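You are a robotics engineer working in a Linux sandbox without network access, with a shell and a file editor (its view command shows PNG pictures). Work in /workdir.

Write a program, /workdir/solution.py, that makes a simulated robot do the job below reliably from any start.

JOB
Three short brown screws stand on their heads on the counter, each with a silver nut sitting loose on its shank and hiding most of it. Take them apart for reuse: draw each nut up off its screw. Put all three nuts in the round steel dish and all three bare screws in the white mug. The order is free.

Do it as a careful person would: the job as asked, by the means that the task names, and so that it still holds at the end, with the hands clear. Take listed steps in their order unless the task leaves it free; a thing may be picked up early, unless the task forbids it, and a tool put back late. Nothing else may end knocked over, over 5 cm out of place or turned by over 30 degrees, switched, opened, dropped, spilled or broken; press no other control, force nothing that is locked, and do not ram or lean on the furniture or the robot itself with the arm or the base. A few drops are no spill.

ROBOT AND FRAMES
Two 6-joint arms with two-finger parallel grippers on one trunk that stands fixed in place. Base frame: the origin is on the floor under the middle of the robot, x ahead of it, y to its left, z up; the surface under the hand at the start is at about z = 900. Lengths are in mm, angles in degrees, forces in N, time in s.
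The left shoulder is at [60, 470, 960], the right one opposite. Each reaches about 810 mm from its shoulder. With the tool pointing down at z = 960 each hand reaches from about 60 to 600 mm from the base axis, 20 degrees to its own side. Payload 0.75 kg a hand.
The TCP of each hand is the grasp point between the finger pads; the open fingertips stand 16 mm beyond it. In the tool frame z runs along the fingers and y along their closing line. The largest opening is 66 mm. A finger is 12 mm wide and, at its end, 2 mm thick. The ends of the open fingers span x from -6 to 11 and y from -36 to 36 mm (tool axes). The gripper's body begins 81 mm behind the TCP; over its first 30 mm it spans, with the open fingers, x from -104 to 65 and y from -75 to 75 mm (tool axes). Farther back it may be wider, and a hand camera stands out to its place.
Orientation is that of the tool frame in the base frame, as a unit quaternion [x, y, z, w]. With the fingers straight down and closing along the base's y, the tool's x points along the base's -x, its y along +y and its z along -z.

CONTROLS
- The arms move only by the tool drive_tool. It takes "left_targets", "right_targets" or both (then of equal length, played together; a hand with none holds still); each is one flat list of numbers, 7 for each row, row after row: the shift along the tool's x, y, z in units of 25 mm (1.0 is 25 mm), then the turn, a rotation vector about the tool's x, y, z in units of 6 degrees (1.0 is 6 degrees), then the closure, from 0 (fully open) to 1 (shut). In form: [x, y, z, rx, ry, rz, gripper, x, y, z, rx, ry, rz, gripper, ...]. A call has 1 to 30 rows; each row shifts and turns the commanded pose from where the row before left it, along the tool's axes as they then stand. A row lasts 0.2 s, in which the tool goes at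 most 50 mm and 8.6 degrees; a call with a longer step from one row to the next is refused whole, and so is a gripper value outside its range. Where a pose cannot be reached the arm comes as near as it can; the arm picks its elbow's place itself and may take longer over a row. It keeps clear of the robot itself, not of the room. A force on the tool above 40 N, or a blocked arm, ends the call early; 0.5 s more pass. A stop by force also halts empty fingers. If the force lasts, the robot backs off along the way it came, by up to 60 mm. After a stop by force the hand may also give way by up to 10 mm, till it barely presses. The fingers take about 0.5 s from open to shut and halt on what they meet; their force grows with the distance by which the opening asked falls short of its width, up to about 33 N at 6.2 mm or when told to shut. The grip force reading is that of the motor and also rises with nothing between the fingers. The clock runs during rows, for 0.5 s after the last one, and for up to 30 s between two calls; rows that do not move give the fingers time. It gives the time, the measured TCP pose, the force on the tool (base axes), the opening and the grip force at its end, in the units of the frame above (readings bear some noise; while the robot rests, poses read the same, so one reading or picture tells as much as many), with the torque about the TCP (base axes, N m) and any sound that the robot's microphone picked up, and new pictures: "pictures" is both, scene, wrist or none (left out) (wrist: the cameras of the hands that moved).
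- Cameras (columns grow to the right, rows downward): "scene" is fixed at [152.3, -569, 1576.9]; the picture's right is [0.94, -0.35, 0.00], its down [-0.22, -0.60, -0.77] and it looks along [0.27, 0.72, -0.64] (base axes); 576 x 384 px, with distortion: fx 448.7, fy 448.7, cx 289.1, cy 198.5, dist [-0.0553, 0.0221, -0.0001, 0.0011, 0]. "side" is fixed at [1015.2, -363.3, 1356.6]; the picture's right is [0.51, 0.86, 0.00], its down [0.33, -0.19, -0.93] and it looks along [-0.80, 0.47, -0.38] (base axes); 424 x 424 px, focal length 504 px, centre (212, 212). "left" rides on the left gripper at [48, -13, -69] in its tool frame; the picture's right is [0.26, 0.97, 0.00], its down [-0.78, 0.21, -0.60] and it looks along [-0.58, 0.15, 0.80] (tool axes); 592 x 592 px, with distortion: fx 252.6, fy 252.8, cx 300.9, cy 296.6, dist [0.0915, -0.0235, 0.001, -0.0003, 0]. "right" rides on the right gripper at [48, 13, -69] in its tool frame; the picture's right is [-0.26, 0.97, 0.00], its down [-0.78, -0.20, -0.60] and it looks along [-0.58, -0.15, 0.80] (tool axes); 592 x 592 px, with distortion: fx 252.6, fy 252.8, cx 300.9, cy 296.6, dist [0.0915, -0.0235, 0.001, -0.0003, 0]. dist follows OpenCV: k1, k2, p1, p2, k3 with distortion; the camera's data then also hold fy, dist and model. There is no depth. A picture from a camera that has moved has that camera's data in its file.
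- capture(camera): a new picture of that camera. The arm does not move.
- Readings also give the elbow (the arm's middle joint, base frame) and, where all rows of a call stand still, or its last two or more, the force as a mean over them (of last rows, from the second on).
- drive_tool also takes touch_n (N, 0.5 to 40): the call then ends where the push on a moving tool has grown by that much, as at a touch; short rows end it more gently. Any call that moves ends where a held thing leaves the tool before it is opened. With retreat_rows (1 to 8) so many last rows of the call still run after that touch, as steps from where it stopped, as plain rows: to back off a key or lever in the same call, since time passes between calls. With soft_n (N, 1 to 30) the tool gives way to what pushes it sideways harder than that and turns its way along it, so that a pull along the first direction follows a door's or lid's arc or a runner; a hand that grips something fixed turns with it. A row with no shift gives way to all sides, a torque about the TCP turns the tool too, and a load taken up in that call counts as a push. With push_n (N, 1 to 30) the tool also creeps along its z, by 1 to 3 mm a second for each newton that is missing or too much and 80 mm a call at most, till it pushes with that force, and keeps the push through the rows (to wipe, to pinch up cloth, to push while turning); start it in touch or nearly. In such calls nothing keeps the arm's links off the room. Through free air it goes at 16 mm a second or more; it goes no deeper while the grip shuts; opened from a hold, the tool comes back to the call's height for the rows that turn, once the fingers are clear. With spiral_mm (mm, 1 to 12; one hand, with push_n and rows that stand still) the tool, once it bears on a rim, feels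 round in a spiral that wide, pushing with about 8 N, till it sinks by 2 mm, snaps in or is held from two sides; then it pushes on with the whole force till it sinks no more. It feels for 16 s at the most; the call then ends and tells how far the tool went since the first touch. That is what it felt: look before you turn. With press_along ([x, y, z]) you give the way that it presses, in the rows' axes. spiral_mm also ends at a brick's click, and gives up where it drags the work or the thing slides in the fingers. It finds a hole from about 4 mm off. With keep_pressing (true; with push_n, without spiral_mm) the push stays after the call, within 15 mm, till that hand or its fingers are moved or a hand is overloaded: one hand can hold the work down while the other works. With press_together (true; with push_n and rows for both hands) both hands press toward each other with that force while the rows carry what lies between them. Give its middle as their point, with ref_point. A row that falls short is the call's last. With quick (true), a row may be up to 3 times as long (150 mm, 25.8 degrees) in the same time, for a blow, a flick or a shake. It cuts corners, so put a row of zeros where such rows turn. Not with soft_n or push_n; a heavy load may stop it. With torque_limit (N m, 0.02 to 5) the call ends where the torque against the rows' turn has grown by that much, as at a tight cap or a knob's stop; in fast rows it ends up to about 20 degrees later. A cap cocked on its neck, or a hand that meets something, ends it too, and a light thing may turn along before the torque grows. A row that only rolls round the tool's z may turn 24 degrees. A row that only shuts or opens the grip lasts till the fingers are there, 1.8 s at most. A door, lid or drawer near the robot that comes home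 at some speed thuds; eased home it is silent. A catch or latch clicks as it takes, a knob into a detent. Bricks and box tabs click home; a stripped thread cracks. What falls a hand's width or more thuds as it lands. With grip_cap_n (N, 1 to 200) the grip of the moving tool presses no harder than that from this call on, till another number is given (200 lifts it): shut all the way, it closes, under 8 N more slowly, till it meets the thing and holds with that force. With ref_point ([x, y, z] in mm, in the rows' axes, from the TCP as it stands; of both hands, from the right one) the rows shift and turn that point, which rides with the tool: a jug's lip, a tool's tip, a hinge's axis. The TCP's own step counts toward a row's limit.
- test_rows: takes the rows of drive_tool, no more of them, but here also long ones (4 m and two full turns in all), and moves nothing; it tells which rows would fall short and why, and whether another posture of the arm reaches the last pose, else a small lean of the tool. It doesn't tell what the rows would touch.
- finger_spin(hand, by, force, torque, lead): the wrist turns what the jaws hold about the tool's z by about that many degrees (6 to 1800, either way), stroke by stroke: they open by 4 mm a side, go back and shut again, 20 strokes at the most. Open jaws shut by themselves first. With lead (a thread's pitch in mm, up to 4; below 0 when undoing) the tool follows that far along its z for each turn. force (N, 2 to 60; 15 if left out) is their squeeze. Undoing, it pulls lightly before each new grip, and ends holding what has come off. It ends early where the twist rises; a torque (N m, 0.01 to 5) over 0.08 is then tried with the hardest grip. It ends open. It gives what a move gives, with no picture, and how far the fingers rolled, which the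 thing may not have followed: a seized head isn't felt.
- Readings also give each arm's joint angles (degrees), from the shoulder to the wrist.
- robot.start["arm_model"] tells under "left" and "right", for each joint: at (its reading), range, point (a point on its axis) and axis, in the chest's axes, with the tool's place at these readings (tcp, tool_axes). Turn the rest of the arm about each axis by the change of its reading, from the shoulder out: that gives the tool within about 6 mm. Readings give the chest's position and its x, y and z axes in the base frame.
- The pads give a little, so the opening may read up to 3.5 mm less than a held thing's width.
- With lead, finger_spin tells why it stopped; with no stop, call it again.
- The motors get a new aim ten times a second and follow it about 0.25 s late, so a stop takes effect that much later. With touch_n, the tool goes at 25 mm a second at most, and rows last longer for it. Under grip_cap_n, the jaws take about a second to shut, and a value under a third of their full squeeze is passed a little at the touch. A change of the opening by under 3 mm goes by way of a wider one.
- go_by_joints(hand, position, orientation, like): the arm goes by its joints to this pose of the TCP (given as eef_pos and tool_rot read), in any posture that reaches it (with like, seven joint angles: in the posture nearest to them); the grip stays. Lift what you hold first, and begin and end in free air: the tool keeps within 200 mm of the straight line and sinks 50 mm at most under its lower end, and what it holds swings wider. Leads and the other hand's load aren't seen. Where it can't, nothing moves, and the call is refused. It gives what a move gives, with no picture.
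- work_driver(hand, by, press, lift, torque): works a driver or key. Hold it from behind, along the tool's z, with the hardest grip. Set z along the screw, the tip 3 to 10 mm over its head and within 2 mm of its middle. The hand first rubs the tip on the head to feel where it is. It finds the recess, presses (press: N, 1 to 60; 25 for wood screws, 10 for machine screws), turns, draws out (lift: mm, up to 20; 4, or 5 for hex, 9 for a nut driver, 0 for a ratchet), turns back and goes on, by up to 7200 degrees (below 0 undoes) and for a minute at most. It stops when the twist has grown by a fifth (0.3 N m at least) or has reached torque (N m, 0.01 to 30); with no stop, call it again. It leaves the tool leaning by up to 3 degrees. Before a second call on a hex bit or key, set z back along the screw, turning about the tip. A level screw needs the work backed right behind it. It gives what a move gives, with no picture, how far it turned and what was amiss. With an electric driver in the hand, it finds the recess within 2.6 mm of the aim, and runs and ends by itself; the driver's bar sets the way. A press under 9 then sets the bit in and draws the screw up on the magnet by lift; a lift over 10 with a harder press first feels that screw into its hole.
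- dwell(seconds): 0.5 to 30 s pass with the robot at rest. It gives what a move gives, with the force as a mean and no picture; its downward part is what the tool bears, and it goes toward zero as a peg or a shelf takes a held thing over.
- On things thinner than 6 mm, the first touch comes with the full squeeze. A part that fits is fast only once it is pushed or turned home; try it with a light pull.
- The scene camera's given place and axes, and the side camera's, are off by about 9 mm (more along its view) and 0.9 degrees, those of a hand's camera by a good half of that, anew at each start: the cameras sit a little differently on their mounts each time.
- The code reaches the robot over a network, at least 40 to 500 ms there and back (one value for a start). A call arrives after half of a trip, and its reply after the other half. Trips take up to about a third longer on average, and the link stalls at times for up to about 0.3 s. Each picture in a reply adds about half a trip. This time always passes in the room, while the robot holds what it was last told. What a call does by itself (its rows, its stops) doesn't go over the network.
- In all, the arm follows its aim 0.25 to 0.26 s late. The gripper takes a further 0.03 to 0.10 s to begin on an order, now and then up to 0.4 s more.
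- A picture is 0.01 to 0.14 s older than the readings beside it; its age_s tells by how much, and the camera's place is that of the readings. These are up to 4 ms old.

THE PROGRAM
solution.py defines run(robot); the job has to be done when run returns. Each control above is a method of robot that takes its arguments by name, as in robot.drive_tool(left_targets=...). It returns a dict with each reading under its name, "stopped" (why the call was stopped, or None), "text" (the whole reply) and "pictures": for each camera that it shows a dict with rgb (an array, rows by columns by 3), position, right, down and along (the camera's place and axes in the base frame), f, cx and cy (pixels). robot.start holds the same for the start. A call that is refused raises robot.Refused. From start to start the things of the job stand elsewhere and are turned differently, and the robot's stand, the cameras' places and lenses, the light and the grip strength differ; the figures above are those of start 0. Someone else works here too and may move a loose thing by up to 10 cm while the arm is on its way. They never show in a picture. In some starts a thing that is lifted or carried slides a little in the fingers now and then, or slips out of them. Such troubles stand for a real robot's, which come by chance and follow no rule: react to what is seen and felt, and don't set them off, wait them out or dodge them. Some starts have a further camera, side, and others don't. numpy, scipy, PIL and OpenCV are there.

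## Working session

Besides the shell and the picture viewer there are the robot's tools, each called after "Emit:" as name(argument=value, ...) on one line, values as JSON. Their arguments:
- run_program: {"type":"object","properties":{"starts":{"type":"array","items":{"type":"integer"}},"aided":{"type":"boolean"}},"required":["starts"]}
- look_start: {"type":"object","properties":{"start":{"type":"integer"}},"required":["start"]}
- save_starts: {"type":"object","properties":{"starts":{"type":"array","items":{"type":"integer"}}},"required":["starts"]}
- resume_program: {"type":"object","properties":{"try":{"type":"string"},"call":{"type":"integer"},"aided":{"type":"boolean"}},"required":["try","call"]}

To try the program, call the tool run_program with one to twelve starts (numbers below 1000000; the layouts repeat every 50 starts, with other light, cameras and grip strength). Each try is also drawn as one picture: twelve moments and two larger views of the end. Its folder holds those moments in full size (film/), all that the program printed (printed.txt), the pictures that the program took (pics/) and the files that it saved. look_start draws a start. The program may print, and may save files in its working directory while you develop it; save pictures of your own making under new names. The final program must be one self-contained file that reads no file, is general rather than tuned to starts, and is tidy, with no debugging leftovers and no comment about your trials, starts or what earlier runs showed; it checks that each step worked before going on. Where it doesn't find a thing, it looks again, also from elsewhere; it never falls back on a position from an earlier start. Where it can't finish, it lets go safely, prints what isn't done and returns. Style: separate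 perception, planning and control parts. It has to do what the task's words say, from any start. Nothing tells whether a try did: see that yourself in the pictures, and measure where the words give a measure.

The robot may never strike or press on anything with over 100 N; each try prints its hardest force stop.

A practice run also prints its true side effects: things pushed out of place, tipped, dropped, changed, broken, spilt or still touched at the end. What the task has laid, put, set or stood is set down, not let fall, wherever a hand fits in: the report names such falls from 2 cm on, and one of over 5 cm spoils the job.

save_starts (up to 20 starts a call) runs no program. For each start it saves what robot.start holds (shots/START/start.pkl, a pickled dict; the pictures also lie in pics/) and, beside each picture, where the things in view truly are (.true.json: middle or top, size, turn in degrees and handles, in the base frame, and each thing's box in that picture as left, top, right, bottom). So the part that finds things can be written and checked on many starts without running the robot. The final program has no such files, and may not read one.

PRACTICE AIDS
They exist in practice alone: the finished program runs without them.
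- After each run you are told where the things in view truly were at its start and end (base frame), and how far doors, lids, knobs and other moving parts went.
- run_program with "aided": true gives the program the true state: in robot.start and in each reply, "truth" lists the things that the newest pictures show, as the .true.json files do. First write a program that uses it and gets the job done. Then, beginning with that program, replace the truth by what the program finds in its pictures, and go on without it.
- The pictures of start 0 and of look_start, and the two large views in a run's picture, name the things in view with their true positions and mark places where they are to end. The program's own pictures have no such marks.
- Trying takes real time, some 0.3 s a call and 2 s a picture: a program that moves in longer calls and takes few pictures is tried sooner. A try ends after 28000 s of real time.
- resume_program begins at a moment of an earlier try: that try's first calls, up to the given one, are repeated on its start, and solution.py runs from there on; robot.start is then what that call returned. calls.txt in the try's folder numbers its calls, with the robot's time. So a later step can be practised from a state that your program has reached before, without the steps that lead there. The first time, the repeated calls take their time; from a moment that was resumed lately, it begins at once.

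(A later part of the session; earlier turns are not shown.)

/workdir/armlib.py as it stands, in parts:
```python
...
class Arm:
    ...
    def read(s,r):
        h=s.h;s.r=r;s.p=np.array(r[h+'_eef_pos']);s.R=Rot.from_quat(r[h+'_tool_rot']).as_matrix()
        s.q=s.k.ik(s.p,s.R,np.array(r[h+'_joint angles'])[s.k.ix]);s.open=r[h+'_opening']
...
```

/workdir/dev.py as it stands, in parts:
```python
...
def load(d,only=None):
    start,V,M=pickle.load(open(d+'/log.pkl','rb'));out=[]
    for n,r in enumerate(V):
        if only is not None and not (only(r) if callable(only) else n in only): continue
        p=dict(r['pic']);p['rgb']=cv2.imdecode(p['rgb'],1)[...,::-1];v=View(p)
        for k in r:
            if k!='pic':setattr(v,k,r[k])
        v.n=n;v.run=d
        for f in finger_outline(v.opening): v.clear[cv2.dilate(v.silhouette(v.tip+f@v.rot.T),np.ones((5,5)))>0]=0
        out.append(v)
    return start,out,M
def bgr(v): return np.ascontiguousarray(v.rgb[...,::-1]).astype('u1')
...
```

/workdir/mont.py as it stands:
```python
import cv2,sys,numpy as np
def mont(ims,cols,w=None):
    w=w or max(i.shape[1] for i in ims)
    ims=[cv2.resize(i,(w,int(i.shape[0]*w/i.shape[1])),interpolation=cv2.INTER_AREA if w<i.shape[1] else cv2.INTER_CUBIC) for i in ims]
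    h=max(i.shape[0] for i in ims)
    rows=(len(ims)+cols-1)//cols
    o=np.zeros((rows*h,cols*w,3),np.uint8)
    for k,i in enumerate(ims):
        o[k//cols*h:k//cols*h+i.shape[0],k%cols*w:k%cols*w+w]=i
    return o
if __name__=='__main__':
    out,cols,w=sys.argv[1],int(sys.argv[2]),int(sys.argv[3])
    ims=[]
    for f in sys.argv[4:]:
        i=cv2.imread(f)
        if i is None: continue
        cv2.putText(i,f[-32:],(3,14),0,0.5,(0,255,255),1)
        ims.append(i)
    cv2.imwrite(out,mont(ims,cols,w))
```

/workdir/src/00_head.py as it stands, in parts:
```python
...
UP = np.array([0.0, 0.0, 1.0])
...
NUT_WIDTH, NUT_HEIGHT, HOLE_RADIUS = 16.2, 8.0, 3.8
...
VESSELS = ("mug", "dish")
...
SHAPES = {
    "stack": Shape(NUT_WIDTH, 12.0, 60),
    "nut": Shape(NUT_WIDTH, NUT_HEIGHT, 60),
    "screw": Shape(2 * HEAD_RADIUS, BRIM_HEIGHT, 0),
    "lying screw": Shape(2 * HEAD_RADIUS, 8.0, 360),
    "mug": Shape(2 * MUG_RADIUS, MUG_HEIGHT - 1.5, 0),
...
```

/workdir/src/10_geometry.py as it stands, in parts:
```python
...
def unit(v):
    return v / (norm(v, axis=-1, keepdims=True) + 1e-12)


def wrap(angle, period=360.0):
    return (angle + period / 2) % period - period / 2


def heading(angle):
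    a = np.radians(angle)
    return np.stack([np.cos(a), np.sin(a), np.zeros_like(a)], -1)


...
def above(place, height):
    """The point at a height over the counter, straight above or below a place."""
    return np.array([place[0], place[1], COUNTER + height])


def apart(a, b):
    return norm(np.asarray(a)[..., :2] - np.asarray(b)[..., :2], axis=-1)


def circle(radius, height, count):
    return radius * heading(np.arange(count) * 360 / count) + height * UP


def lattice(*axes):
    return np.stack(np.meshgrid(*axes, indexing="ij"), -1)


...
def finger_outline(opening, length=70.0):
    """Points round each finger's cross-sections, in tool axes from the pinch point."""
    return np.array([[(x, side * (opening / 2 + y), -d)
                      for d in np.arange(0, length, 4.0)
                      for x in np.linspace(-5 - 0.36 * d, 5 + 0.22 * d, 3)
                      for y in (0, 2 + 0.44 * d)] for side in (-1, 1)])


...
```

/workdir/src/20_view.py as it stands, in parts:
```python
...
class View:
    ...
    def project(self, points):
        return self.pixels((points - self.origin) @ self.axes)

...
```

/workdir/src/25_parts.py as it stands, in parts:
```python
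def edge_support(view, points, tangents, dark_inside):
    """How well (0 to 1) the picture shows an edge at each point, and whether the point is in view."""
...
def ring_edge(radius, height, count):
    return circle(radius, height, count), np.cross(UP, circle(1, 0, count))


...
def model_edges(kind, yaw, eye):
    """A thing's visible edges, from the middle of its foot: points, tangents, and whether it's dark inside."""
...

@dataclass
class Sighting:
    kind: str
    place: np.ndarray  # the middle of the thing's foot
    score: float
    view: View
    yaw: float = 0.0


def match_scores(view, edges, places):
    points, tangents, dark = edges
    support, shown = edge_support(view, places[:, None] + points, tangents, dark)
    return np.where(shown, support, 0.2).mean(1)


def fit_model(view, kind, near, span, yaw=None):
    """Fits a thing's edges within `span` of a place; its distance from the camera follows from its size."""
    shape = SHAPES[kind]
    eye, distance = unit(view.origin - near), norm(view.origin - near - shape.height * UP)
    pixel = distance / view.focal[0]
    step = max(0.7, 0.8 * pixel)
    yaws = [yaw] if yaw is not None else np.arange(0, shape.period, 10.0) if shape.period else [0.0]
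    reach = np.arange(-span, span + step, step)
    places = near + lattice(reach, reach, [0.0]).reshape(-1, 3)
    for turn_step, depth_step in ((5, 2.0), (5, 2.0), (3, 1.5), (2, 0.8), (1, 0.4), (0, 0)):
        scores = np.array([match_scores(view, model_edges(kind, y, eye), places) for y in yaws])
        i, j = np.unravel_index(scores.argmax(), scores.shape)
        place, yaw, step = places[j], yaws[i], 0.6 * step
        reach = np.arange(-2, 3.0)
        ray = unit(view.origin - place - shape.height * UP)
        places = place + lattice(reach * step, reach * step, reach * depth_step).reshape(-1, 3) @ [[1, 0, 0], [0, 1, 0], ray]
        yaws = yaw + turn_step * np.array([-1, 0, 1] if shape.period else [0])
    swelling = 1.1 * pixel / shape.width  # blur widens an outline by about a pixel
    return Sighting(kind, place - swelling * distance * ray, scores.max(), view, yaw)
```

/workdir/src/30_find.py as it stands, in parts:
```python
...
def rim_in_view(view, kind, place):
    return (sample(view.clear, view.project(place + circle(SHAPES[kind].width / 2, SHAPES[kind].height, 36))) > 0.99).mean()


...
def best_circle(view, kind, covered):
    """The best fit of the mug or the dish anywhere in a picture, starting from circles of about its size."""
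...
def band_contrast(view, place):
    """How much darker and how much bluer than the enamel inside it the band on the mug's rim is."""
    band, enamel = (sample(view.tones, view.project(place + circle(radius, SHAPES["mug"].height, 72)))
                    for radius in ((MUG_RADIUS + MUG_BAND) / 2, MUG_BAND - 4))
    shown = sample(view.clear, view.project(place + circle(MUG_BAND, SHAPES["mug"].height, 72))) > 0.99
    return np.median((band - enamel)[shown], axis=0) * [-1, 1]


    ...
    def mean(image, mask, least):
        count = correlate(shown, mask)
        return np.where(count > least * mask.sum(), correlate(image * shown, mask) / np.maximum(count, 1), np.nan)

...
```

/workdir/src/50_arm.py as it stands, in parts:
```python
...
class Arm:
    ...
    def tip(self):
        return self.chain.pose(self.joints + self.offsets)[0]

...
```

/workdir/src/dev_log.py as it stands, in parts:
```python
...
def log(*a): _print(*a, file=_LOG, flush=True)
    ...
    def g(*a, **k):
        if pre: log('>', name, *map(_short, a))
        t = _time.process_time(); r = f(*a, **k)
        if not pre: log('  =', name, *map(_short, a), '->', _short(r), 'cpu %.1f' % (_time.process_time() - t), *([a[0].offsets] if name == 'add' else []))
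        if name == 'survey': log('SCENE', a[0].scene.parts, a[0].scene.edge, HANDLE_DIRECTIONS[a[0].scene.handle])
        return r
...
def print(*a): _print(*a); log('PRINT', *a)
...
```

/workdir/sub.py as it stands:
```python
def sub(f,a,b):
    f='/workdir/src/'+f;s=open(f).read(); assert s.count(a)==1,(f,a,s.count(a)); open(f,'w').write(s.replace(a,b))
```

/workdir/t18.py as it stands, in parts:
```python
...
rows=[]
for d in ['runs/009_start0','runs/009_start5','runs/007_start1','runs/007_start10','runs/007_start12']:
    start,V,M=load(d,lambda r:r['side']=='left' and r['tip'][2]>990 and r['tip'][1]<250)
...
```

Emit:
run_program(starts=[0,1,2,3,5,6])

```text
start 0: the program ran to its end; ended at 482 s after 286 calls; force stops 0; side effects: none; picture: runs/011_start0/film.png
truly, at the start (base frame, mm): nut middle [490.0, -210.0, 910.0], turned -90.0 degrees; steel parts dish middle [504.0, 87.0, 921.0], turned -76.0 degrees; tube screw middle [490.0, -210.0, 911.0], turned -90.0 degrees; enamel mug middle [424.0, -82.0, 940.0], turned -25.0 degrees; nut middle [360.0, -200.0, 910.0], turned -90.0 degrees; tube screw middle [360.0, -200.0, 911.0], turned -90.0 degrees; nut middle [450.0, 210.0, 910.0], turned -90.0 degrees; tube screw middle [450.0, 210.0, 911.0], turned -90.0 degrees
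truly, at the end (base frame, mm): nut middle [505.0, 56.0, 918.0], turned -41.0 degrees; steel parts dish middle [504.0, 87.0, 921.0], turned -76.0 degrees; tube screw middle [407.0, -76.0, 937.0], turned -66.0 degrees; enamel mug middle [424.0, -81.0, 940.0], turned -25.0 degrees; nut middle [479.0, 103.0, 918.0], turned -39.0 degrees; tube screw middle [406.0, -78.0, 915.0], turned -77.0 degrees; nut middle [513.0, 102.0, 918.0], turned -126.0 degrees; water bottle middle [490.0, -605.0, 1006.0], turned -90.0 degrees; kettle lid middle [378.0, -755.0, 1037.0], turned 180.0 degrees; stove kettle middle [395.0, -755.0, 1012.0], turned 180.0 degrees
Setback with a nut: it isn't where it was.
3 of 3 nuts are in the dish.
3 of 3 screws are in the mug.

start 1: the program ran to its end; ended at 535 s after 301 calls; force stops 0; side effects: none; picture: runs/011_start1/film.png
truly, at the start (base frame, mm): nut middle [490.0, -160.0, 910.0], turned -90.0 degrees; steel parts dish middle [522.0, 90.0, 921.0], turned -63.0 degrees; tube screw middle [490.0, -160.0, 911.0], turned -90.0 degrees; enamel mug middle [528.0, -77.0, 940.0], turned -3.0 degrees; nut middle [360.0, -150.0, 910.0], turned -90.0 degrees; tube screw middle [360.0, -150.0, 911.0], turned -90.0 degrees; nut middle [450.0, 260.0, 910.0], turned -90.0 degrees; tube screw middle [450.0, 260.0, 911.0], turned -90.0 degrees; kettle lid middle [378.0, -705.0, 1037.0], turned 180.0 degrees; stove kettle middle [395.0, -705.0, 1012.0], turned 180.0 degrees; lid middle [490.0, -555.0, 1110.0], turned -90.0 degrees; water bottle middle [490.0, -555.0, 1006.0], turned -90.0 degrees
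truly, at the end (base frame, mm): nut middle [540.0, 89.0, 918.0], turned -99.0 degrees; steel parts dish middle [522.0, 90.0, 921.0], turned -63.0 degrees; tube screw middle [511.0, -63.0, 916.0], turned -101.0 degrees; enamel mug middle [526.0, -77.0, 940.0], turned -4.0 degrees; nut middle [494.0, 105.0, 918.0], turned -39.0 degrees; tube screw middle [529.0, -56.0, 915.0], turned -95.0 degrees; nut middle [508.0, 63.0, 918.0], turned -140.0 degrees; tube screw middle [534.0, -76.0, 916.0], turned 164.0 degrees; lid middle [490.0, -555.0, 1110.0], turned -90.0 degrees; water bottle middle [490.0, -555.0, 1006.0], turned -90.0 degrees; kettle lid middle [378.0, -705.0, 1037.0], turned 180.0 degrees; stove kettle middle [395.0, -705.0, 1012.0], turned 180.0 degrees
Setback with a stack: there's no room to take it.
Setback with a nut: it isn't where it was.
3 of 3 nuts are in the dish.
3 of 3 screws are in the mug.

start 2: the program ran to its end; ended at 372 s after 232 calls; force stops 0; side effects: none; picture: runs/011_start2/film.png
truly, at the start (base frame, mm): nut middle [440.0, -210.0, 910.0], turned -90.0 degrees; steel parts dish middle [353.0, 73.0, 921.0], turned -70.0 degrees; tube screw middle [440.0, -210.0, 911.0], turned -90.0 degrees; enamel mug middle [393.0, -115.0, 940.0], turned 12.0 degrees; nut middle [310.0, -200.0, 910.0], turned -90.0 degrees; tube screw middle [310.0, -200.0, 911.0], turned -90.0 degrees; nut middle [400.0, 210.0, 910.0], turned -90.0 degrees; tube screw middle [400.0, 210.0, 911.0], turned -90.0 degrees
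truly, at the end (base frame, mm): nut middle [338.0, 46.0, 918.0], turned -57.0 degrees; steel parts dish middle [353.0, 73.0, 921.0], turned -70.0 degrees; tube screw middle [392.0, -112.0, 915.0], turned -48.0 degrees; enamel mug middle [393.0, -115.0, 940.0], turned 12.0 degrees; nut middle [368.0, 100.0, 918.0], turned -59.0 degrees; tube screw middle [385.0, -119.0, 923.0], turned -103.0 degrees; nut middle [353.0, 73.0, 918.0], turned -127.0 degrees; tube screw middle [370.0, -124.0, 915.0], turned -148.0 degrees; water bottle middle [440.0, -605.0, 1006.0], turned -90.0 degrees; flat screwdriver middle [677.0, 387.0, 912.0], turned 32.0 degrees; stove kettle middle [345.0, -755.0, 1012.0], turned 180.0 degrees
Setback with a screw: it isn't where it was.
3 of 3 nuts are in the dish.
3 of 3 screws are in the mug.

start 3: the program ran to its end; ended at 359 s after 225 calls; force stops 0; side effects: none; picture: runs/011_start3/film.png
truly, at the start (base frame, mm): nut middle [490.0, -160.0, 910.0], turned -90.0 degrees; steel parts dish middle [370.0, 125.0, 921.0], turned -34.0 degrees; tube screw middle [490.0, -160.0, 911.0], turned -90.0 degrees; enamel mug middle [375.0, -46.0, 940.0], turned -13.0 degrees; nut middle [360.0, -150.0, 910.0], turned -90.0 degrees; tube screw middle [360.0, -150.0, 911.0], turned -90.0 degrees; nut middle [450.0, 260.0, 910.0], turned -90.0 degrees; tube screw middle [450.0, 260.0, 911.0], turned -90.0 degrees; kettle lid middle [378.0, -705.0, 1037.0], turned 180.0 degrees; stove kettle middle [395.0, -705.0, 1012.0], turned 180.0 degrees; lid middle [490.0, -555.0, 1110.0], turned -90.0 degrees; water bottle middle [490.0, -555.0, 1006.0], turned -90.0 degrees
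truly, at the end (base frame, mm): nut middle [362.0, 111.0, 918.0], turned -118.0 degrees; steel parts dish middle [370.0, 125.0, 921.0], turned -34.0 degrees; tube screw middle [435.0, -90.0, 915.0], turned -159.0 degrees; enamel mug middle [441.0, -105.0, 940.0], turned -7.0 degrees; nut middle [381.0, 140.0, 918.0], turned -120.0 degrees; tube screw middle [408.0, -123.0, 911.0], turned -19.0 degrees; nut middle [344.0, 142.0, 918.0], turned -139.0 degrees; tube screw middle [430.0, -110.0, 915.0], turned 179.0 degrees; water bottle middle [490.0, -555.0, 1006.0], turned -90.0 degrees; kettle lid middle [378.0, -705.0, 1037.0], turned 180.0 degrees; stove kettle middle [395.0, -705.0, 1012.0], turned 180.0 degrees
3 of 3 nuts are in the dish.
3 of 3 screws are in the mug.

start 5: the program ran to its end; ended at 104 s after 46 calls; force stops 0; side effects: nut is still touched; picture: runs/011_start5/film.png
truly, at the start (base frame, mm): nut middle [540.0, -160.0, 910.0], turned -90.0 degrees; steel parts dish middle [432.0, 143.0, 921.0], turned -103.0 degrees; tube screw middle [540.0, -160.0, 911.0], turned -90.0 degrees; enamel mug middle [412.0, -55.0, 940.0], turned -40.0 degrees; nut middle [410.0, -150.0, 910.0], turned -90.0 degrees; tube screw middle [410.0, -150.0, 911.0], turned -90.0 degrees; nut middle [500.0, 260.0, 910.0], turned -90.0 degrees; tube screw middle [500.0, 260.0, 911.0], turned -90.0 degrees; kettle lid middle [428.0, -705.0, 1037.0], turned 180.0 degrees; stove kettle middle [445.0, -705.0, 1012.0], turned 180.0 degrees; lid middle [540.0, -555.0, 1110.0], turned -90.0 degrees; water bottle middle [540.0, -555.0, 1006.0], turned -90.0 degrees
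truly, at the end (base frame, mm): nut middle [540.0, -160.0, 910.0], turned -90.0 degrees; steel parts dish middle [432.0, 143.0, 921.0], turned -103.0 degrees; tube screw middle [540.0, -160.0, 911.0], turned -90.0 degrees; enamel mug middle [412.0, -55.0, 940.0], turned -40.0 degrees; nut middle [316.0, -386.0, 1150.0], turned 180.0 degrees; tube screw middle [410.0, -150.0, 911.0], turned -90.0 degrees; nut middle [500.0, 260.0, 910.0], turned -90.0 degrees; tube screw middle [500.0, 260.0, 911.0], turned -90.0 degrees; lid middle [540.0, -555.0, 1110.0], turned -90.0 degrees; water bottle middle [540.0, -555.0, 1006.0], turned -90.0 degrees; kettle lid middle [428.0, -705.0, 1037.0], turned 180.0 degrees; stove kettle middle [445.0, -705.0, 1012.0], turned 180.0 degrees
Setback with a stack: there's no way to the dish.
Stopped: TODO.
0 of 3 nuts are in the dish. The job is not done.
0 of 3 screws are in the mug. The job is not done.

start 6: the program ran to its end; ended at 308 s after 189 calls; force stops 0; side effects: mount screw is still touched; picture: runs/011_start6/film.png
truly, at the start (base frame, mm): nut middle [440.0, -160.0, 910.0], turned -90.0 degrees; steel parts dish middle [306.0, 120.0, 921.0], turned -81.0 degrees; tube screw middle [440.0, -160.0, 911.0], turned -90.0 degrees; enamel mug middle [423.0, -61.0, 940.0], turned 97.0 degrees; nut middle [310.0, -150.0, 910.0], turned -90.0 degrees; tube screw middle [310.0, -150.0, 911.0], turned -90.0 degrees; nut middle [400.0, 260.0, 910.0], turned -90.0 degrees; tube screw middle [400.0, 260.0, 911.0], turned -90.0 degrees
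truly, at the end (base frame, mm): nut middle [440.0, -160.0, 910.0], turned -90.0 degrees; steel parts dish middle [306.0, 120.0, 921.0], turned -81.0 degrees; tube screw middle [440.0, -160.0, 911.0], turned -90.0 degrees; enamel mug middle [423.0, -61.0, 940.0], turned 97.0 degrees; nut middle [294.0, 99.0, 918.0], turned -53.0 degrees; tube screw middle [316.0, -385.0, 1147.0], turned -160.0 degrees; nut middle [306.0, 118.0, 918.0], turned -114.0 degrees; tube screw middle [422.0, -80.0, 915.0], turned -158.0 degrees; lid middle [440.0, -555.0, 1110.0], turned -90.0 degrees; water bottle middle [440.0, -555.0, 1006.0], turned -90.0 degrees; kettle lid middle [328.0, -705.0, 1037.0], turned 180.0 degrees; stove kettle middle [345.0, -705.0, 1012.0], turned 180.0 degrees; flat screwdriver middle [677.0, 437.0, 912.0], turned 32.0 degrees; cross-head screwdriver middle [726.0, 330.0, 913.0], turned 16.0 degrees
Setback with a screw: it isn't where it was.
Setback with a screw: the mug doesn't stay in sight.
Stopped: TODO.
2 of 3 nuts are in the dish. The job is not done.
1 of 3 screws are in the mug. The job is not done.
```

```bash
cd /workdir; cat > pre.sh <<'E'
# usage: pre.sh rundir nlines
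grep -v -E '= add' $1/log.txt | grep -B$2 'PRINT Setback' | sed -e 's/place=array//g; s/np.float64//g; s/kind=//g' | cut -c1-170
E
for s in 0 1 2; do sh pre.sh runs/011_start$s 9; echo; done; sh pre.sh runs/011_start6 40 | grep -v move
```

```text
      fit 17 nut near [348.  62. 900.] -> [347.5  60.3 894.6] score 0.65 yaw 29
  = identify . . Part('nut', ([351.83,  65.41, 900.  ]), yaw=(31.0854933564342), setbacks=0) . . -> S(nut [347.5  60.3 894.6] 0.65) cpu 0.1
> pick . left Part('nut', ([346.11,  61.75, 899.46]), yaw=(29.0), setbacks=0)
  = grasp_for . left Part('nut', ([346.11,  61.75, 899.46]), yaw=(29.0), setbacks=0) -> Pose([346.1  61.7 901.5] yaw -61 tilt 0 cost 1) cpu 0.0
   move l t 110.6 [ 346.1   61.7 1015. ] err [-1.2  0.3 -6.7] F [16.0, -22.4, 7.3] op 66.0  
   grip l t 111.6 (32,) 32.0 0.1 [ 345.5   61.4 1007.4]  
   move l t 114.1 [346.1  61.7 961.5] err [-0.3  0.8  0.9] F [14.4, -22.2, 4.3] op 32.0  
   view 18 left
      fit 18 nut near [346.1  61.7 899.5] -> [344.9  58.5 885.5] score 0.06 yaw -2
PRINT Setback with a nut: it isn't where it was.

   grip l t 53.2 (66.0,) 65.9 0.1 [ 310.2  111.1 1127.3]  
   move l t 57.4 [ 348.9 -102.9 1015. ] err [ 0.9 -1.5  3.2] F [-11.8, 22.3, -6.5] op 65.9  
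   view 10 left
      fit 10 stack near [ 362. -148.  900.] -> [ 363.  -150.7  901.8] score 0.66 yaw 1
      fit 10 nut near [ 362. -148.  900.] -> [ 366.1 -155.2  901.5] score 0.61 yaw 5
      fit 10 screw near [ 362. -148.  900.] -> [ 363.5 -151.2  899.5] score 0.42 yaw 0
      fit 10 lying screw near [ 362. -148.  900.] -> [ 361.1 -147.6  898.2] score 0.46 yaw 301
  = identify . . Part('stack', ([ 357.58, -150.  ,  900.  ]), yaw=None, setbacks=0) . . -> S(stack [ 363.  -150.7  901.8] 0.66) cpu 0.3
> pick . left Part('stack', ([ 363.55, -151.42,  900.18]), yaw=(1.0), setbacks=0)
PRINT Setback with a stack: there's no room to take it.
--
   move l t 125.9 [ 347.8    4.4 1015. ] err [0.7 0.3 0. ] F [-15.3, 26.6, -12.5] op 65.9  
   grip l t 127.0 (32,) 32.0 0.0 [ 348.4    4.6 1014.5]  
   move l t 129.6 [347.8   4.4 961.9] err [-0.2 -0.4  0.7] F [-17.8, 25.3, -8.9] op 32.0  
   view 21 left
      fit 21 nut near [347.8   4.4 899.9] -> [348.3   5.2 900. ] score 0.69 yaw 29
  = grasp_for . left Part('nut', ([348.35,   5.17, 899.96]), yaw=(29.0), setbacks=0) -> Pose([348.3   5.2 902. ] yaw -61 tilt 0 cost 0) cpu 0.0
   move l t 132.2 [348.3   5.2 942. ] err [ 0.4  1.9 -4.6] F [-10.7, 16.3, -3.8] op 32.0  
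   view 22 left
      fit 22 nut near [348.3   5.2 900. ] -> [352.6   6.  883.3] score 0.09 yaw 16
PRINT Setback with a nut: it isn't where it was.

      fit 19 lying screw near [398. 208. 900.] -> [393.5 211.9 895.1] score 0.43 yaw 320
  = identify . . Part('screw', ([397.36, 207.51, 900.  ]), yaw=None, setbacks=0) . . -> S(screw [398.3 208.  898.9] 0.73) cpu 0.2
> pick . left Part('screw', ([398.19, 208.  , 899.85]), yaw=(0.0), setbacks=0)
  = grasp_for . left Part('screw', ([398.19, 208.  , 899.85]), yaw=(0.0), setbacks=0) -> Pose([398.2 208.  910.8] yaw -38 tilt 0 cost 0) cpu 0.0
   move l t 100.5 [ 398.2  208.  1015. ] err [0.5 0.8 0.5] F [14.8, -10.1, 3.0] op 65.9  
   grip l t 101.5 (26,) 26.0 0.0 [ 399.1  208.9 1015.5]  
   move l t 103.8 [398.2 208.  970.8] err [0.7 0.5 2.4] F [1.5, 0.0, 5.6] op 26.0  
   view 20 left
      fit 20 screw near [398.2 208.  899.8] -> [406.5 204.7 894.4] score 0.02 yaw 0
PRINT Setback with a screw: it isn't where it was.

      fit 22 screw near [405.7 275.  900.6] -> [405.6 275.5 901.4] score 0.74 yaw 0
   grip l t 105.9 (0,) 4.1 33.3 [406.  275.1 911.9]  
> deliver . left
  = plan_storing . . . -> Pose([438.1 -84.8 951.6] yaw -56 tilt 35 cost 55) cpu 1.6
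  = plan_storing . . . -> Pose([426.1 -72.4 931.1] yaw 47 tilt 0 cost 7) cpu 0.1
  = plan_relay . . . . -> Pose([303.  -16.  911.5] yaw -63 tilt 0 cost 0) cpu 0.3
   view 23 left
> set_down . left Pose([303.  -16.  911.5] yaw -63 tilt 0 cost 0)
   grip l t 123.9 (26,) 26.1 0.0 [301.6 -14.1 913. ]  
> put_away . Part('screw', ([301.36, -13.51, 900.  ]), yaw=(-63.40142201919892), setbacks=0)
  = plan_storing . . . -> Pose([438.1 -84.8 951.6] yaw -56 tilt 35 cost 55) cpu 1.7
  = plan_storing . . . -> Pose([426.1 -72.4 931.1] yaw 47 tilt 0 cost 6) cpu 0.2
  = plan_storing . . . -> Pose([426.1 -72.4 931.1] yaw 47 tilt 0 cost 6) cpu 0.2
> inspect . right Part('screw', ([301.36, -13.51, 900.  ]), yaw=(-63.40142201919892), setbacks=0)
   grip r t 128.5 (66.0,) 66.1 0.0 [ 319.1 -386.4 1146.1]  
   view 24 right
      fit 24 screw near [286. -22. 900.] -> [287.  -20.8 896.3] score 0.68 yaw 0
      fit 24 lying screw near [286. -22. 900.] -> [282.9 -27.4 882. ] score 0.44 yaw 64
  = identify . . Part('screw', ([301.36, -13.51, 900.  ]), yaw=(-63.40142201919892), setbacks=0) . . -> S(screw [287.  -20.8 896.3] 0.68) cpu 0.2
> pick . right Part('screw', ([286.5 , -21.44, 899.64]), yaw=(0.0), setbacks=0)
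  = grasp_for . right Part('screw', ([286.5 , -21.44, 899.64]), yaw=(0.0), setbacks=0) -> Pose([286.5 -21.4 910.6] yaw 63 tilt 0 cost 0) cpu 0.0
   grip r t 144.2 (26,) 26.1 0.1 [ 285.7  -21.5 1009.6]  
   view 25 right
      fit 25 screw near [286.5 -21.4 899.6] -> [285.5 -22.2 899.5] score 0.73 yaw 0
  = grasp_for . right Part('screw', ([285.62, -22.7 , 899.63]), yaw=(0.0), setbacks=0) -> Pose([285.6 -22.7 910.6] yaw 63 tilt 0 cost 0) cpu 0.0
   view 26 right
      fit 26 screw near [285.6 -22.7 899.6] -> [289.4 -16.6 895.3] score 0.08 yaw 0
PRINT Setback with a screw: it isn't where it was.
--
      fit 52 screw near [ 310.9 -148.   900.9] -> [ 311.2 -147.9  900.8] score 0.76 yaw 0
   grip r t 267.0 (0,) 4.1 33.1 [ 310.  -149.2  911.8]  
> deliver . right
  = plan_storing . . . -> Pose([430.4 -68.3 932.4] yaw 47 tilt 10 cost 9) cpu 0.2
  = plan_storing . . . -> Pose([430.4 -68.3 932.4] yaw 47 tilt 10 cost 9) cpu 0.2
   view 53 right
> find_vessel . right mug
   view 54 right
  = plan_storing . . . -> Pose([430.4 -68.3 932.4] yaw 47 tilt 10 cost 9) cpu 0.2
  = plan_storing . . . -> Pose([430.4 -68.3 932.4] yaw 47 tilt 10 cost 9) cpu 0.2
   view 55 right
> find_vessel . right mug
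   view 56 right
  = plan_storing . . . -> Pose([430.5 -68.3 932.4] yaw 47 tilt 10 cost 9) cpu 0.2
  = plan_storing . . . -> Pose([430.5 -68.3 932.4] yaw 47 tilt 10 cost 9) cpu 0.2
   view 57 right
> find_vessel . right mug
   view 58 right
  = plan_storing . . . -> Pose([430.5 -68.4 932.4] yaw 47 tilt 10 cost 9) cpu 0.2
  = plan_storing . . . -> Pose([430.5 -68.4 932.4] yaw 47 tilt 10 cost 9) cpu 0.2
   view 59 right
> find_vessel . right mug
   view 60 right
  = plan_storing . . . -> Pose([430.5 -68.4 932.5] yaw 47 tilt 10 cost 9) cpu 0.2
  = plan_storing . . . -> Pose([430.5 -68.4 932.5] yaw 47 tilt 10 cost 9) cpu 0.2
   view 61 right
> find_vessel . right mug
   view 62 right
PRINT Setback with a screw: the mug doesn't stay in sight.
```

```bash
cd /workdir; python3 - <<'E'
s=open('dev.py').read()
s=s.replace("for f in finger_outline(v.opening):","for f in [*finger_outline(v.opening)]+([r['load']] if r.get('load') is not None else []):")
open('dev.py','w').write(s)
E
cat > t19.py <<'E'
from dev import *
start,V,M=load('runs/011_start6',[53,54])
ims=[]
for v in V:
    f=best_circle(v,'mug',0*v.clear);print(f.place,f.score,rim_in_view(v,'mug',f.place),band_contrast(v,f.place))
    im=bgr(v);im[v.clear==0]//=2
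    for q in v.project(f.place+model_edges('mug',0,UP)[0]):cv2.circle(im,(int(q[0]),int(q[1])),1,(0,0,255))
    ims.append(im)
cv2.imwrite('v/a.png',np.hstack(ims))
E
python3 t19.py
```

```text
[430.78 -74.69 892.57] 0.3801166035425003 0.6666666666666666 [0.13 0.04]
[425.61 -74.54 902.18] 0.7052407701863453 0.7777777777777778 [0.39 0.23]
```

View /workdir/v/a.png

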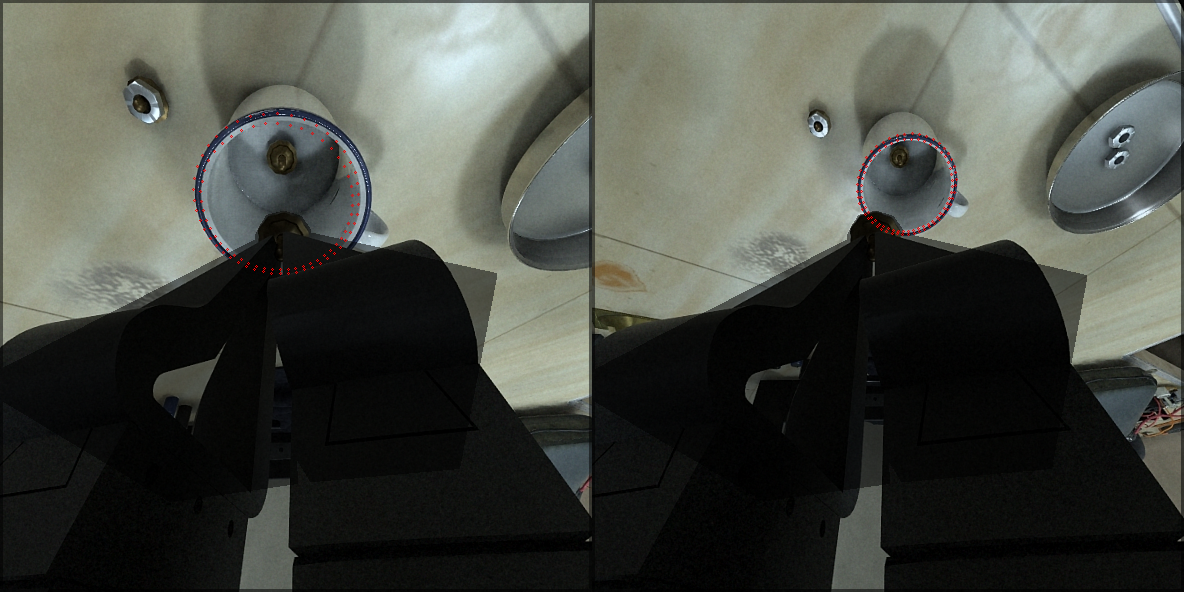

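```bash
cd /workdir; cat > t20.py <<'E'
import dev
from dev import *
from multiprocessing import Pool
def variant(reach,ztop,bottom,cdrop):
    def nut_edges(yaw, eye, base):
        faces = heading(yaw + np.repeat(np.arange(6) * 60.0, 5))
        along = np.cross(UP, faces)
        r = np.tile(np.linspace(-reach, reach, 5), 6)[:, None]
        hexa = NUT_WIDTH / 2 * faces + r * along
        top = hexa + (base + ztop - cdrop*(r/4.68)**2) * UP
        hole, round_hole = ring_edge(HOLE_RADIUS, base + NUT_HEIGHT, 18)
        shown = (unit(hole[:, :2]) @ unit(eye[:2]) > -0.3) | (base == 0)
        out=[(top, along, False), (hole[shown], round_hole[shown], True)]
        if bottom:
            f=faces@eye>bottom
            out.append(((hexa+(base+0.2+cdrop*(r/4.68)**2)*UP)[f],along[f],False))
        return out
    return nut_edges
def fit2(view, kind, near, span, depths):
    shape = SHAPES[kind]
    eye, distance = unit(view.origin - near), norm(view.origin - near - shape.height * UP)
    pixel = distance / view.focal[0]
    step = max(0.7, 0.8 * pixel)
    yaws = np.arange(0, shape.period, 10.0)+3
    reach = np.arange(-span, span + step, step)
    places = near + lattice(reach, reach, depths).reshape(-1, 3)@[[1,0,0],[0,1,0],eye]
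    for turn_step, depth_step in ((5, 2.0), (5, 2.0), (3, 1.5), (2, 0.8), (1, 0.4), (0, 0)):
        scores = np.array([match_scores(view, dev.model_edges(kind, y, eye), places) for y in yaws])
        i, j = np.unravel_index(scores.argmax(), scores.shape)
        place, yaw, step = places[j], yaws[i], 0.6 * step
        reach = np.arange(-2, 3.0)
        ray = unit(view.origin - place - shape.height * UP)
        places = place + lattice(reach * step, reach * step, reach * depth_step).reshape(-1, 3) @ [[1, 0, 0], [0, 1, 0], ray]
        yaws = yaw + (np.arange(-30,30,10) if turn_step==5 and ALL else turn_step * np.array([-1, 0, 1]))
    return Sighting(kind, place - 1.1 * pixel / shape.width * distance * ray, scores.max(), view, yaw)
D=[]
for d in ['runs/009_start0']+sorted(glob.glob('runs/011*')):
    s,V,M=load(d,lambda r:any(f[0]=='stack' and f[3]>.5 for f in r.get('fits',[])))
    for v in V:
        f=[f for f in v.fits if f[0]=='stack'][-1];v.origin,v.axes=f[4:];v.slopes;D.append((v,f[1]))
print(len(D))
def one(a):
    global ALL
    dev.nut_edges=variant(*a[:4]);ALL=a[5]
    F=[fit2(v,'stack',above(p,0),2,a[4]) for v,p in D]
    e=np.array([abs(wrap(f.yaw,60)) for f in F]);z=np.array([f.place[2]-900 for f in F]);near=np.array([v.tip[2]<925 for v,p in D])
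    return a,'yaw err mean %.1f >10: %d  z near %.2f sd %.2f  far %.2f sd %.2f score %.2f min %.2f'%(e.mean(),(e>10).sum(),z[near].mean(),z[near].std(),z[~near].mean(),z[~near].std(),np.mean([f.score for f in F]),min(f.score for f in F))
for r in Pool(2).map(one,[(3.9,8,0,0,[0.],0),(3.9,8,0,0,[0.],1),(3.9,8,0,0,[-3,0,3.],1),(3.9,8,.15,0,[0.],1),(3.9,8,.15,1,[0.],1),(3.9,7.6,.15,1,[0.],1),(3.9,8,.15,1,[-3,0,3.],1),(3.9,7.6,.25,1,[0.],1),(3.5,7.6,.15,1,[0.],1),(3.9,7.2,.15,1,[0.],1)]):print(*r)
E
time python3 t20.py
```

```text
109
(3.9, 8, 0, 0, [0.0], 0) yaw err mean 3.1 >10: 10  z near 0.90 sd 1.01  far -1.08 sd 3.54 score 0.66 min 0.58
(3.9, 8, 0, 0, [0.0], 1) yaw err mean 1.5 >10: 0  z near 1.00 sd 0.87  far -0.79 sd 3.63 score 0.67 min 0.59
(3.9, 8, 0, 0, [-3, 0, 3.0], 1) yaw err mean 1.4 >10: 0  z near 0.96 sd 0.89  far -0.80 sd 3.70 score 0.67 min 0.59
(3.9, 8, 0.15, 0, [0.0], 1) yaw err mean 1.2 >10: 0  z near 0.41 sd 1.18  far -1.52 sd 3.74 score 0.66 min 0.58
(3.9, 8, 0.15, 1, [0.0], 1) yaw err mean 1.3 >10: 0  z near 1.36 sd 0.79  far -1.05 sd 3.70 score 0.66 min 0.58
(3.9, 7.6, 0.15, 1, [0.0], 1) yaw err mean 1.3 >10: 0  z near 1.89 sd 0.76  far -0.41 sd 3.62 score 0.66 min 0.56
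(3.9, 8, 0.15, 1, [-3, 0, 3.0], 1) yaw err mean 1.3 >10: 0  z near 1.36 sd 0.77  far -0.96 sd 3.64 score 0.66 min 0.58
(3.9, 7.6, 0.25, 1, [0.0], 1) yaw err mean 1.7 >10: 1  z near 2.01 sd 0.77  far -0.11 sd 3.58 score 0.66 min 0.56
(3.5, 7.6, 0.15, 1, [0.0], 1) yaw err mean 1.5 >10: 1  z near 1.86 sd 0.71  far -0.12 sd 3.40 score 0.67 min 0.58
(3.9, 7.2, 0.15, 1, [0.0], 1) yaw err mean 1.3 >10: 0  z near 2.52 sd 0.75  far 0.03 sd 3.68 score 0.66 min 0.54
real	0m38.676s
user	1m1.036s
sys	0m1.219s
```

```bash
cd /workdir; python3 - <<'E'
from sub import sub
s=open('src/25_parts.py').read()
i=s.index('@dataclass\nclass Sighting')
s=s[:i]+'''@dataclass
class Sighting:
    kind: str
    place: np.ndarray  # the middle of the thing's foot
    yaw: float
    score: float  # how well the edges that are in view fit
    share: float  # of the edges that is in view
    view: View


def fit_model(view, kind, near, span):
    """Fits a thing's edges within `span` of a place; its distance from the camera follows from its size."""
    shape = SHAPES[kind]
    distance = norm(view.origin - near - shape.height * UP)
    pixel = distance / view.focal[0]
    place, yaw, step = near, 0.0, max(0.7, 0.8 * pixel)
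    sideways, fine = np.arange(-span, span + step, step), np.arange(-2, 3.0)
    for turn_step, depth_step in ((None, 2.5 * (kind in VESSELS)), (None, 2), (None, 2), (3, 1.5), (2, 0.8), (1, 0.4)):
        eye, ray = unit(view.origin - place), unit(view.origin - place - shape.height * UP)
        places = place + lattice(sideways, sideways, np.unique(fine * depth_step)).reshape(-1, 3) @ [[1, 0, 0], [0, 1, 0], ray]
        yaws = yaw + (np.arange(0, shape.period or 1, 10.0) if not (turn_step and shape.period) else turn_step * fine[1:4])
        fits = [edge_support(view, places[:, None] + points, tangents, dark)
                for points, tangents, dark in (model_edges(kind, each, eye) for each in yaws)]
        merits = np.array([np.where(shown, support, 0.2).mean(1) for support, shown in fits])
        i, j = np.unravel_index(merits.argmax(), merits.shape)
        place, yaw, step = places[j], yaws[i], 0.6 * step
        sideways = fine * step
    support, shown = (values[j] for values in fits[i])
    swelling = 1.1 * pixel / shape.width  # blur widens an outline by about a pixel
    return Sighting(kind, place - swelling * distance * ray, yaw, support[shown].sum() / max(shown.sum(), 1), shown.mean(), view)


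'''
open('src/25_parts.py','w').write(s)
E
cat > t21.py <<'E'
from dev import *
from multiprocessing import Pool
import re
def one(d):
    # vessel tracks as logged at the time of each view
    cur={};T={}
    for l in open(d+'/log.txt'):
        m=re.match(r'   view (\d+)',l)
        if m:T[int(m[1])]=dict(cur)
        m=re.match(r'  = add . S\((mug|dish).*-> T\(\[(.*)\]',l)
        if m:cur[m[1]]=np.array(m[2].split(),float)
    s,V,M=load(d,lambda r:r['tip'][2]>925);out=[];rng=np.random.default_rng(0)
    for v in V[10:]:
        for k,p in T[v.n].items():
            if rim_in_view(v,k,p)<.1:continue
            f=fit_model(v,k,p,8);q=p+heading(rng.uniform(0,360))*rng.uniform(25,100);g=fit_model(v,k,q,8)
            out.append((d[-2:],v.n,k,norm(v.origin-p),apart(v.tip,p),f.share,f.score,f.place-p,g.share,g.score,apart(p,q)))
    return out
R=sum(Pool(2).map(one,sorted(glob.glob('runs/011*'))),[])
for k in VESSELS:
    r=[x for x in R if x[2]==k];print(k,len(r))
    print(' score pct',np.percentile([x[6] for x in r],[5,10,25,50,90]))
    for x in sorted(r,key=lambda x:x[6])[:14]:print('  low ',*x[:2],'d %.0f %.0f share %.2f score %.2f'%x[3:7],x[7])
    for x in sorted(r,key=lambda x:-x[9]*(x[8]>.2))[:8]:print('  neg ',*x[:2],'share %.2f score %.2f off %.0f'%x[8:])
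E
time python3 t21.py
```

```text
multiprocessing.pool.RemoteTraceback: 
"""
Traceback (most recent call last):
  File "/workdir/t21.py", line 11, in one
    if m:cur[m[1]]=np.array(m[2].split(),float)
                   ~~~~~~~~^^^^^^^^^^^^^^^^^^^^
ValueError: could not convert string to float: '899.9]'
"""

The above exception was the direct cause of the following exception:

Traceback (most recent call last):
  File "/workdir/t21.py", line 19, in <module>
    R=sum(Pool(2).map(one,sorted(glob.glob('runs/011*'))),[])
          ~~~~~~~~~~~^^^^^^^^^^^^^^^^^^^^^^^^^^^^^^^^^^^^
ValueError: could not convert string to float: '899.9]'

real	0m0.472s
user	0m0.549s
sys	0m0.102s
```

```bash
cd /workdir; sed -i 's/-> T\\(\\\[(\.\*)\\\]/-> T\\(\\[([^\\]]*)\\]/' t21.py; grep -n 'add . S' t21.py; time python3 t21.py 2>&1 | tail -50
```

```text
10:        m=re.match(r'  = add . S\((mug|dish).*-> T\(\[([^\]]*)\]',l)
mug 150
 score pct [0.25 0.41 0.58 0.68 0.77]
  low  t3 10 d 242 116 share 0.00 score 0.00 [  3.87  21.07 -13.03]
  low  t3 52 d 317 254 share 0.76 score 0.10 [-2.9   1.45  0.69]
  low  t3 11 d 230 115 share 0.53 score 0.11 [ 6.13 -6.01  1.25]
  low  t2 18 d 256 189 share 0.44 score 0.13 [ 3.66 -8.58  0.23]
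  low  t0 30 d 196 136 share 0.03 score 0.14 [ 0.65 10.12 -3.54]
  low  t3 12 d 212 111 share 0.56 score 0.22 [-2.9   7.09  0.77]
  low  t6 33 d 214 137 share 0.81 score 0.23 [-4.52  0.24 -0.01]
  low  t6 17 d 311 240 share 1.00 score 0.25 [13.67  5.14 -1.05]
  low  t3 15 d 207 105 share 0.18 score 0.26 [-6.54 -2.23 -2.45]
  low  t1 22 d 258 184 share 0.84 score 0.28 [15.76 -9.12 -2.34]
  low  t1 36 d 245 168 share 1.00 score 0.29 [ 9.12  2.39 -2.49]
  low  t3 34 d 186 85 share 0.30 score 0.30 [ 0.45 -4.17 -0.61]
  low  t3 18 d 243 100 share 0.19 score 0.31 [-2.35  9.78 -3.73]
  low  t1 14 d 243 165 share 1.00 score 0.37 [-5.91 -0.72  0.46]
  neg  t1 58 share 0.36 score 0.30 off 42
  neg  t3 39 share 0.28 score 0.25 off 29
  neg  t6 33 share 1.00 score 0.25 off 72
  neg  t1 14 share 1.00 score 0.24 off 28
  neg  t2 65 share 0.86 score 0.22 off 80
  neg  t1 28 share 1.00 score 0.22 off 43
  neg  t1 13 share 0.36 score 0.22 off 95
  neg  t5 11 share 0.56 score 0.21 off 26
dish 175
 score pct [0.27 0.41 0.58 0.64 0.72]
  low  t3 11 d 368 280 share 0.70 score 0.18 [-4.18 11.54 -0.98]
  low  t3 15 d 348 270 share 0.47 score 0.18 [-3.01  5.61 -3.31]
  low  t6 32 d 305 240 share 0.35 score 0.18 [ 4.5  -1.23 -2.67]
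  low  t5 11 d 369 294 share 0.88 score 0.21 [ 7.27  5.57 -3.81]
  low  t0 10 d 411 332 share 0.49 score 0.23 [2.37 5.59 1.31]
  low  t6 51 d 320 273 share 0.37 score 0.23 [ 3.57 -8.15  1.69]
  low  t6 50 d 330 274 share 0.19 score 0.23 [-6.99 -2.14  1.87]
  low  t3 12 d 355 276 share 0.70 score 0.27 [ 7.52  7.23 -5.49]
  low  t1 59 d 322 252 share 0.20 score 0.27 [14.01 23.31 -3.2 ]
  low  t6 33 d 295 238 share 0.47 score 0.27 [ 5.8  -2.51 -0.35]
  low  t6 16 d 209 21 share 0.66 score 0.29 [ 1.39 -7.19 -3.25]
  low  t1 14 d 348 290 share 0.39 score 0.31 [14.74  9.41 -1.88]
  low  t1 43 d 335 254 share 0.67 score 0.36 [-6.55  1.72  2.82]
  low  t6 31 d 318 240 share 0.18 score 0.37 [-7.9   0.04 -0.92]
  neg  t1 18 share 0.23 score 0.49 off 57
  neg  t1 58 share 0.25 score 0.43 off 47
  neg  t5 15 share 0.29 score 0.42 off 28
  neg  t1 59 share 0.49 score 0.42 off 67
  neg  t6 11 share 0.22 score 0.40 off 26
  neg  t1 46 share 0.25 score 0.38 off 42
  neg  t1 33 share 0.63 score 0.36 off 29
  neg  t1 43 share 0.30 score 0.34 off 90
real	0m39.096s
user	1m4.661s
sys	0m4.151s
```

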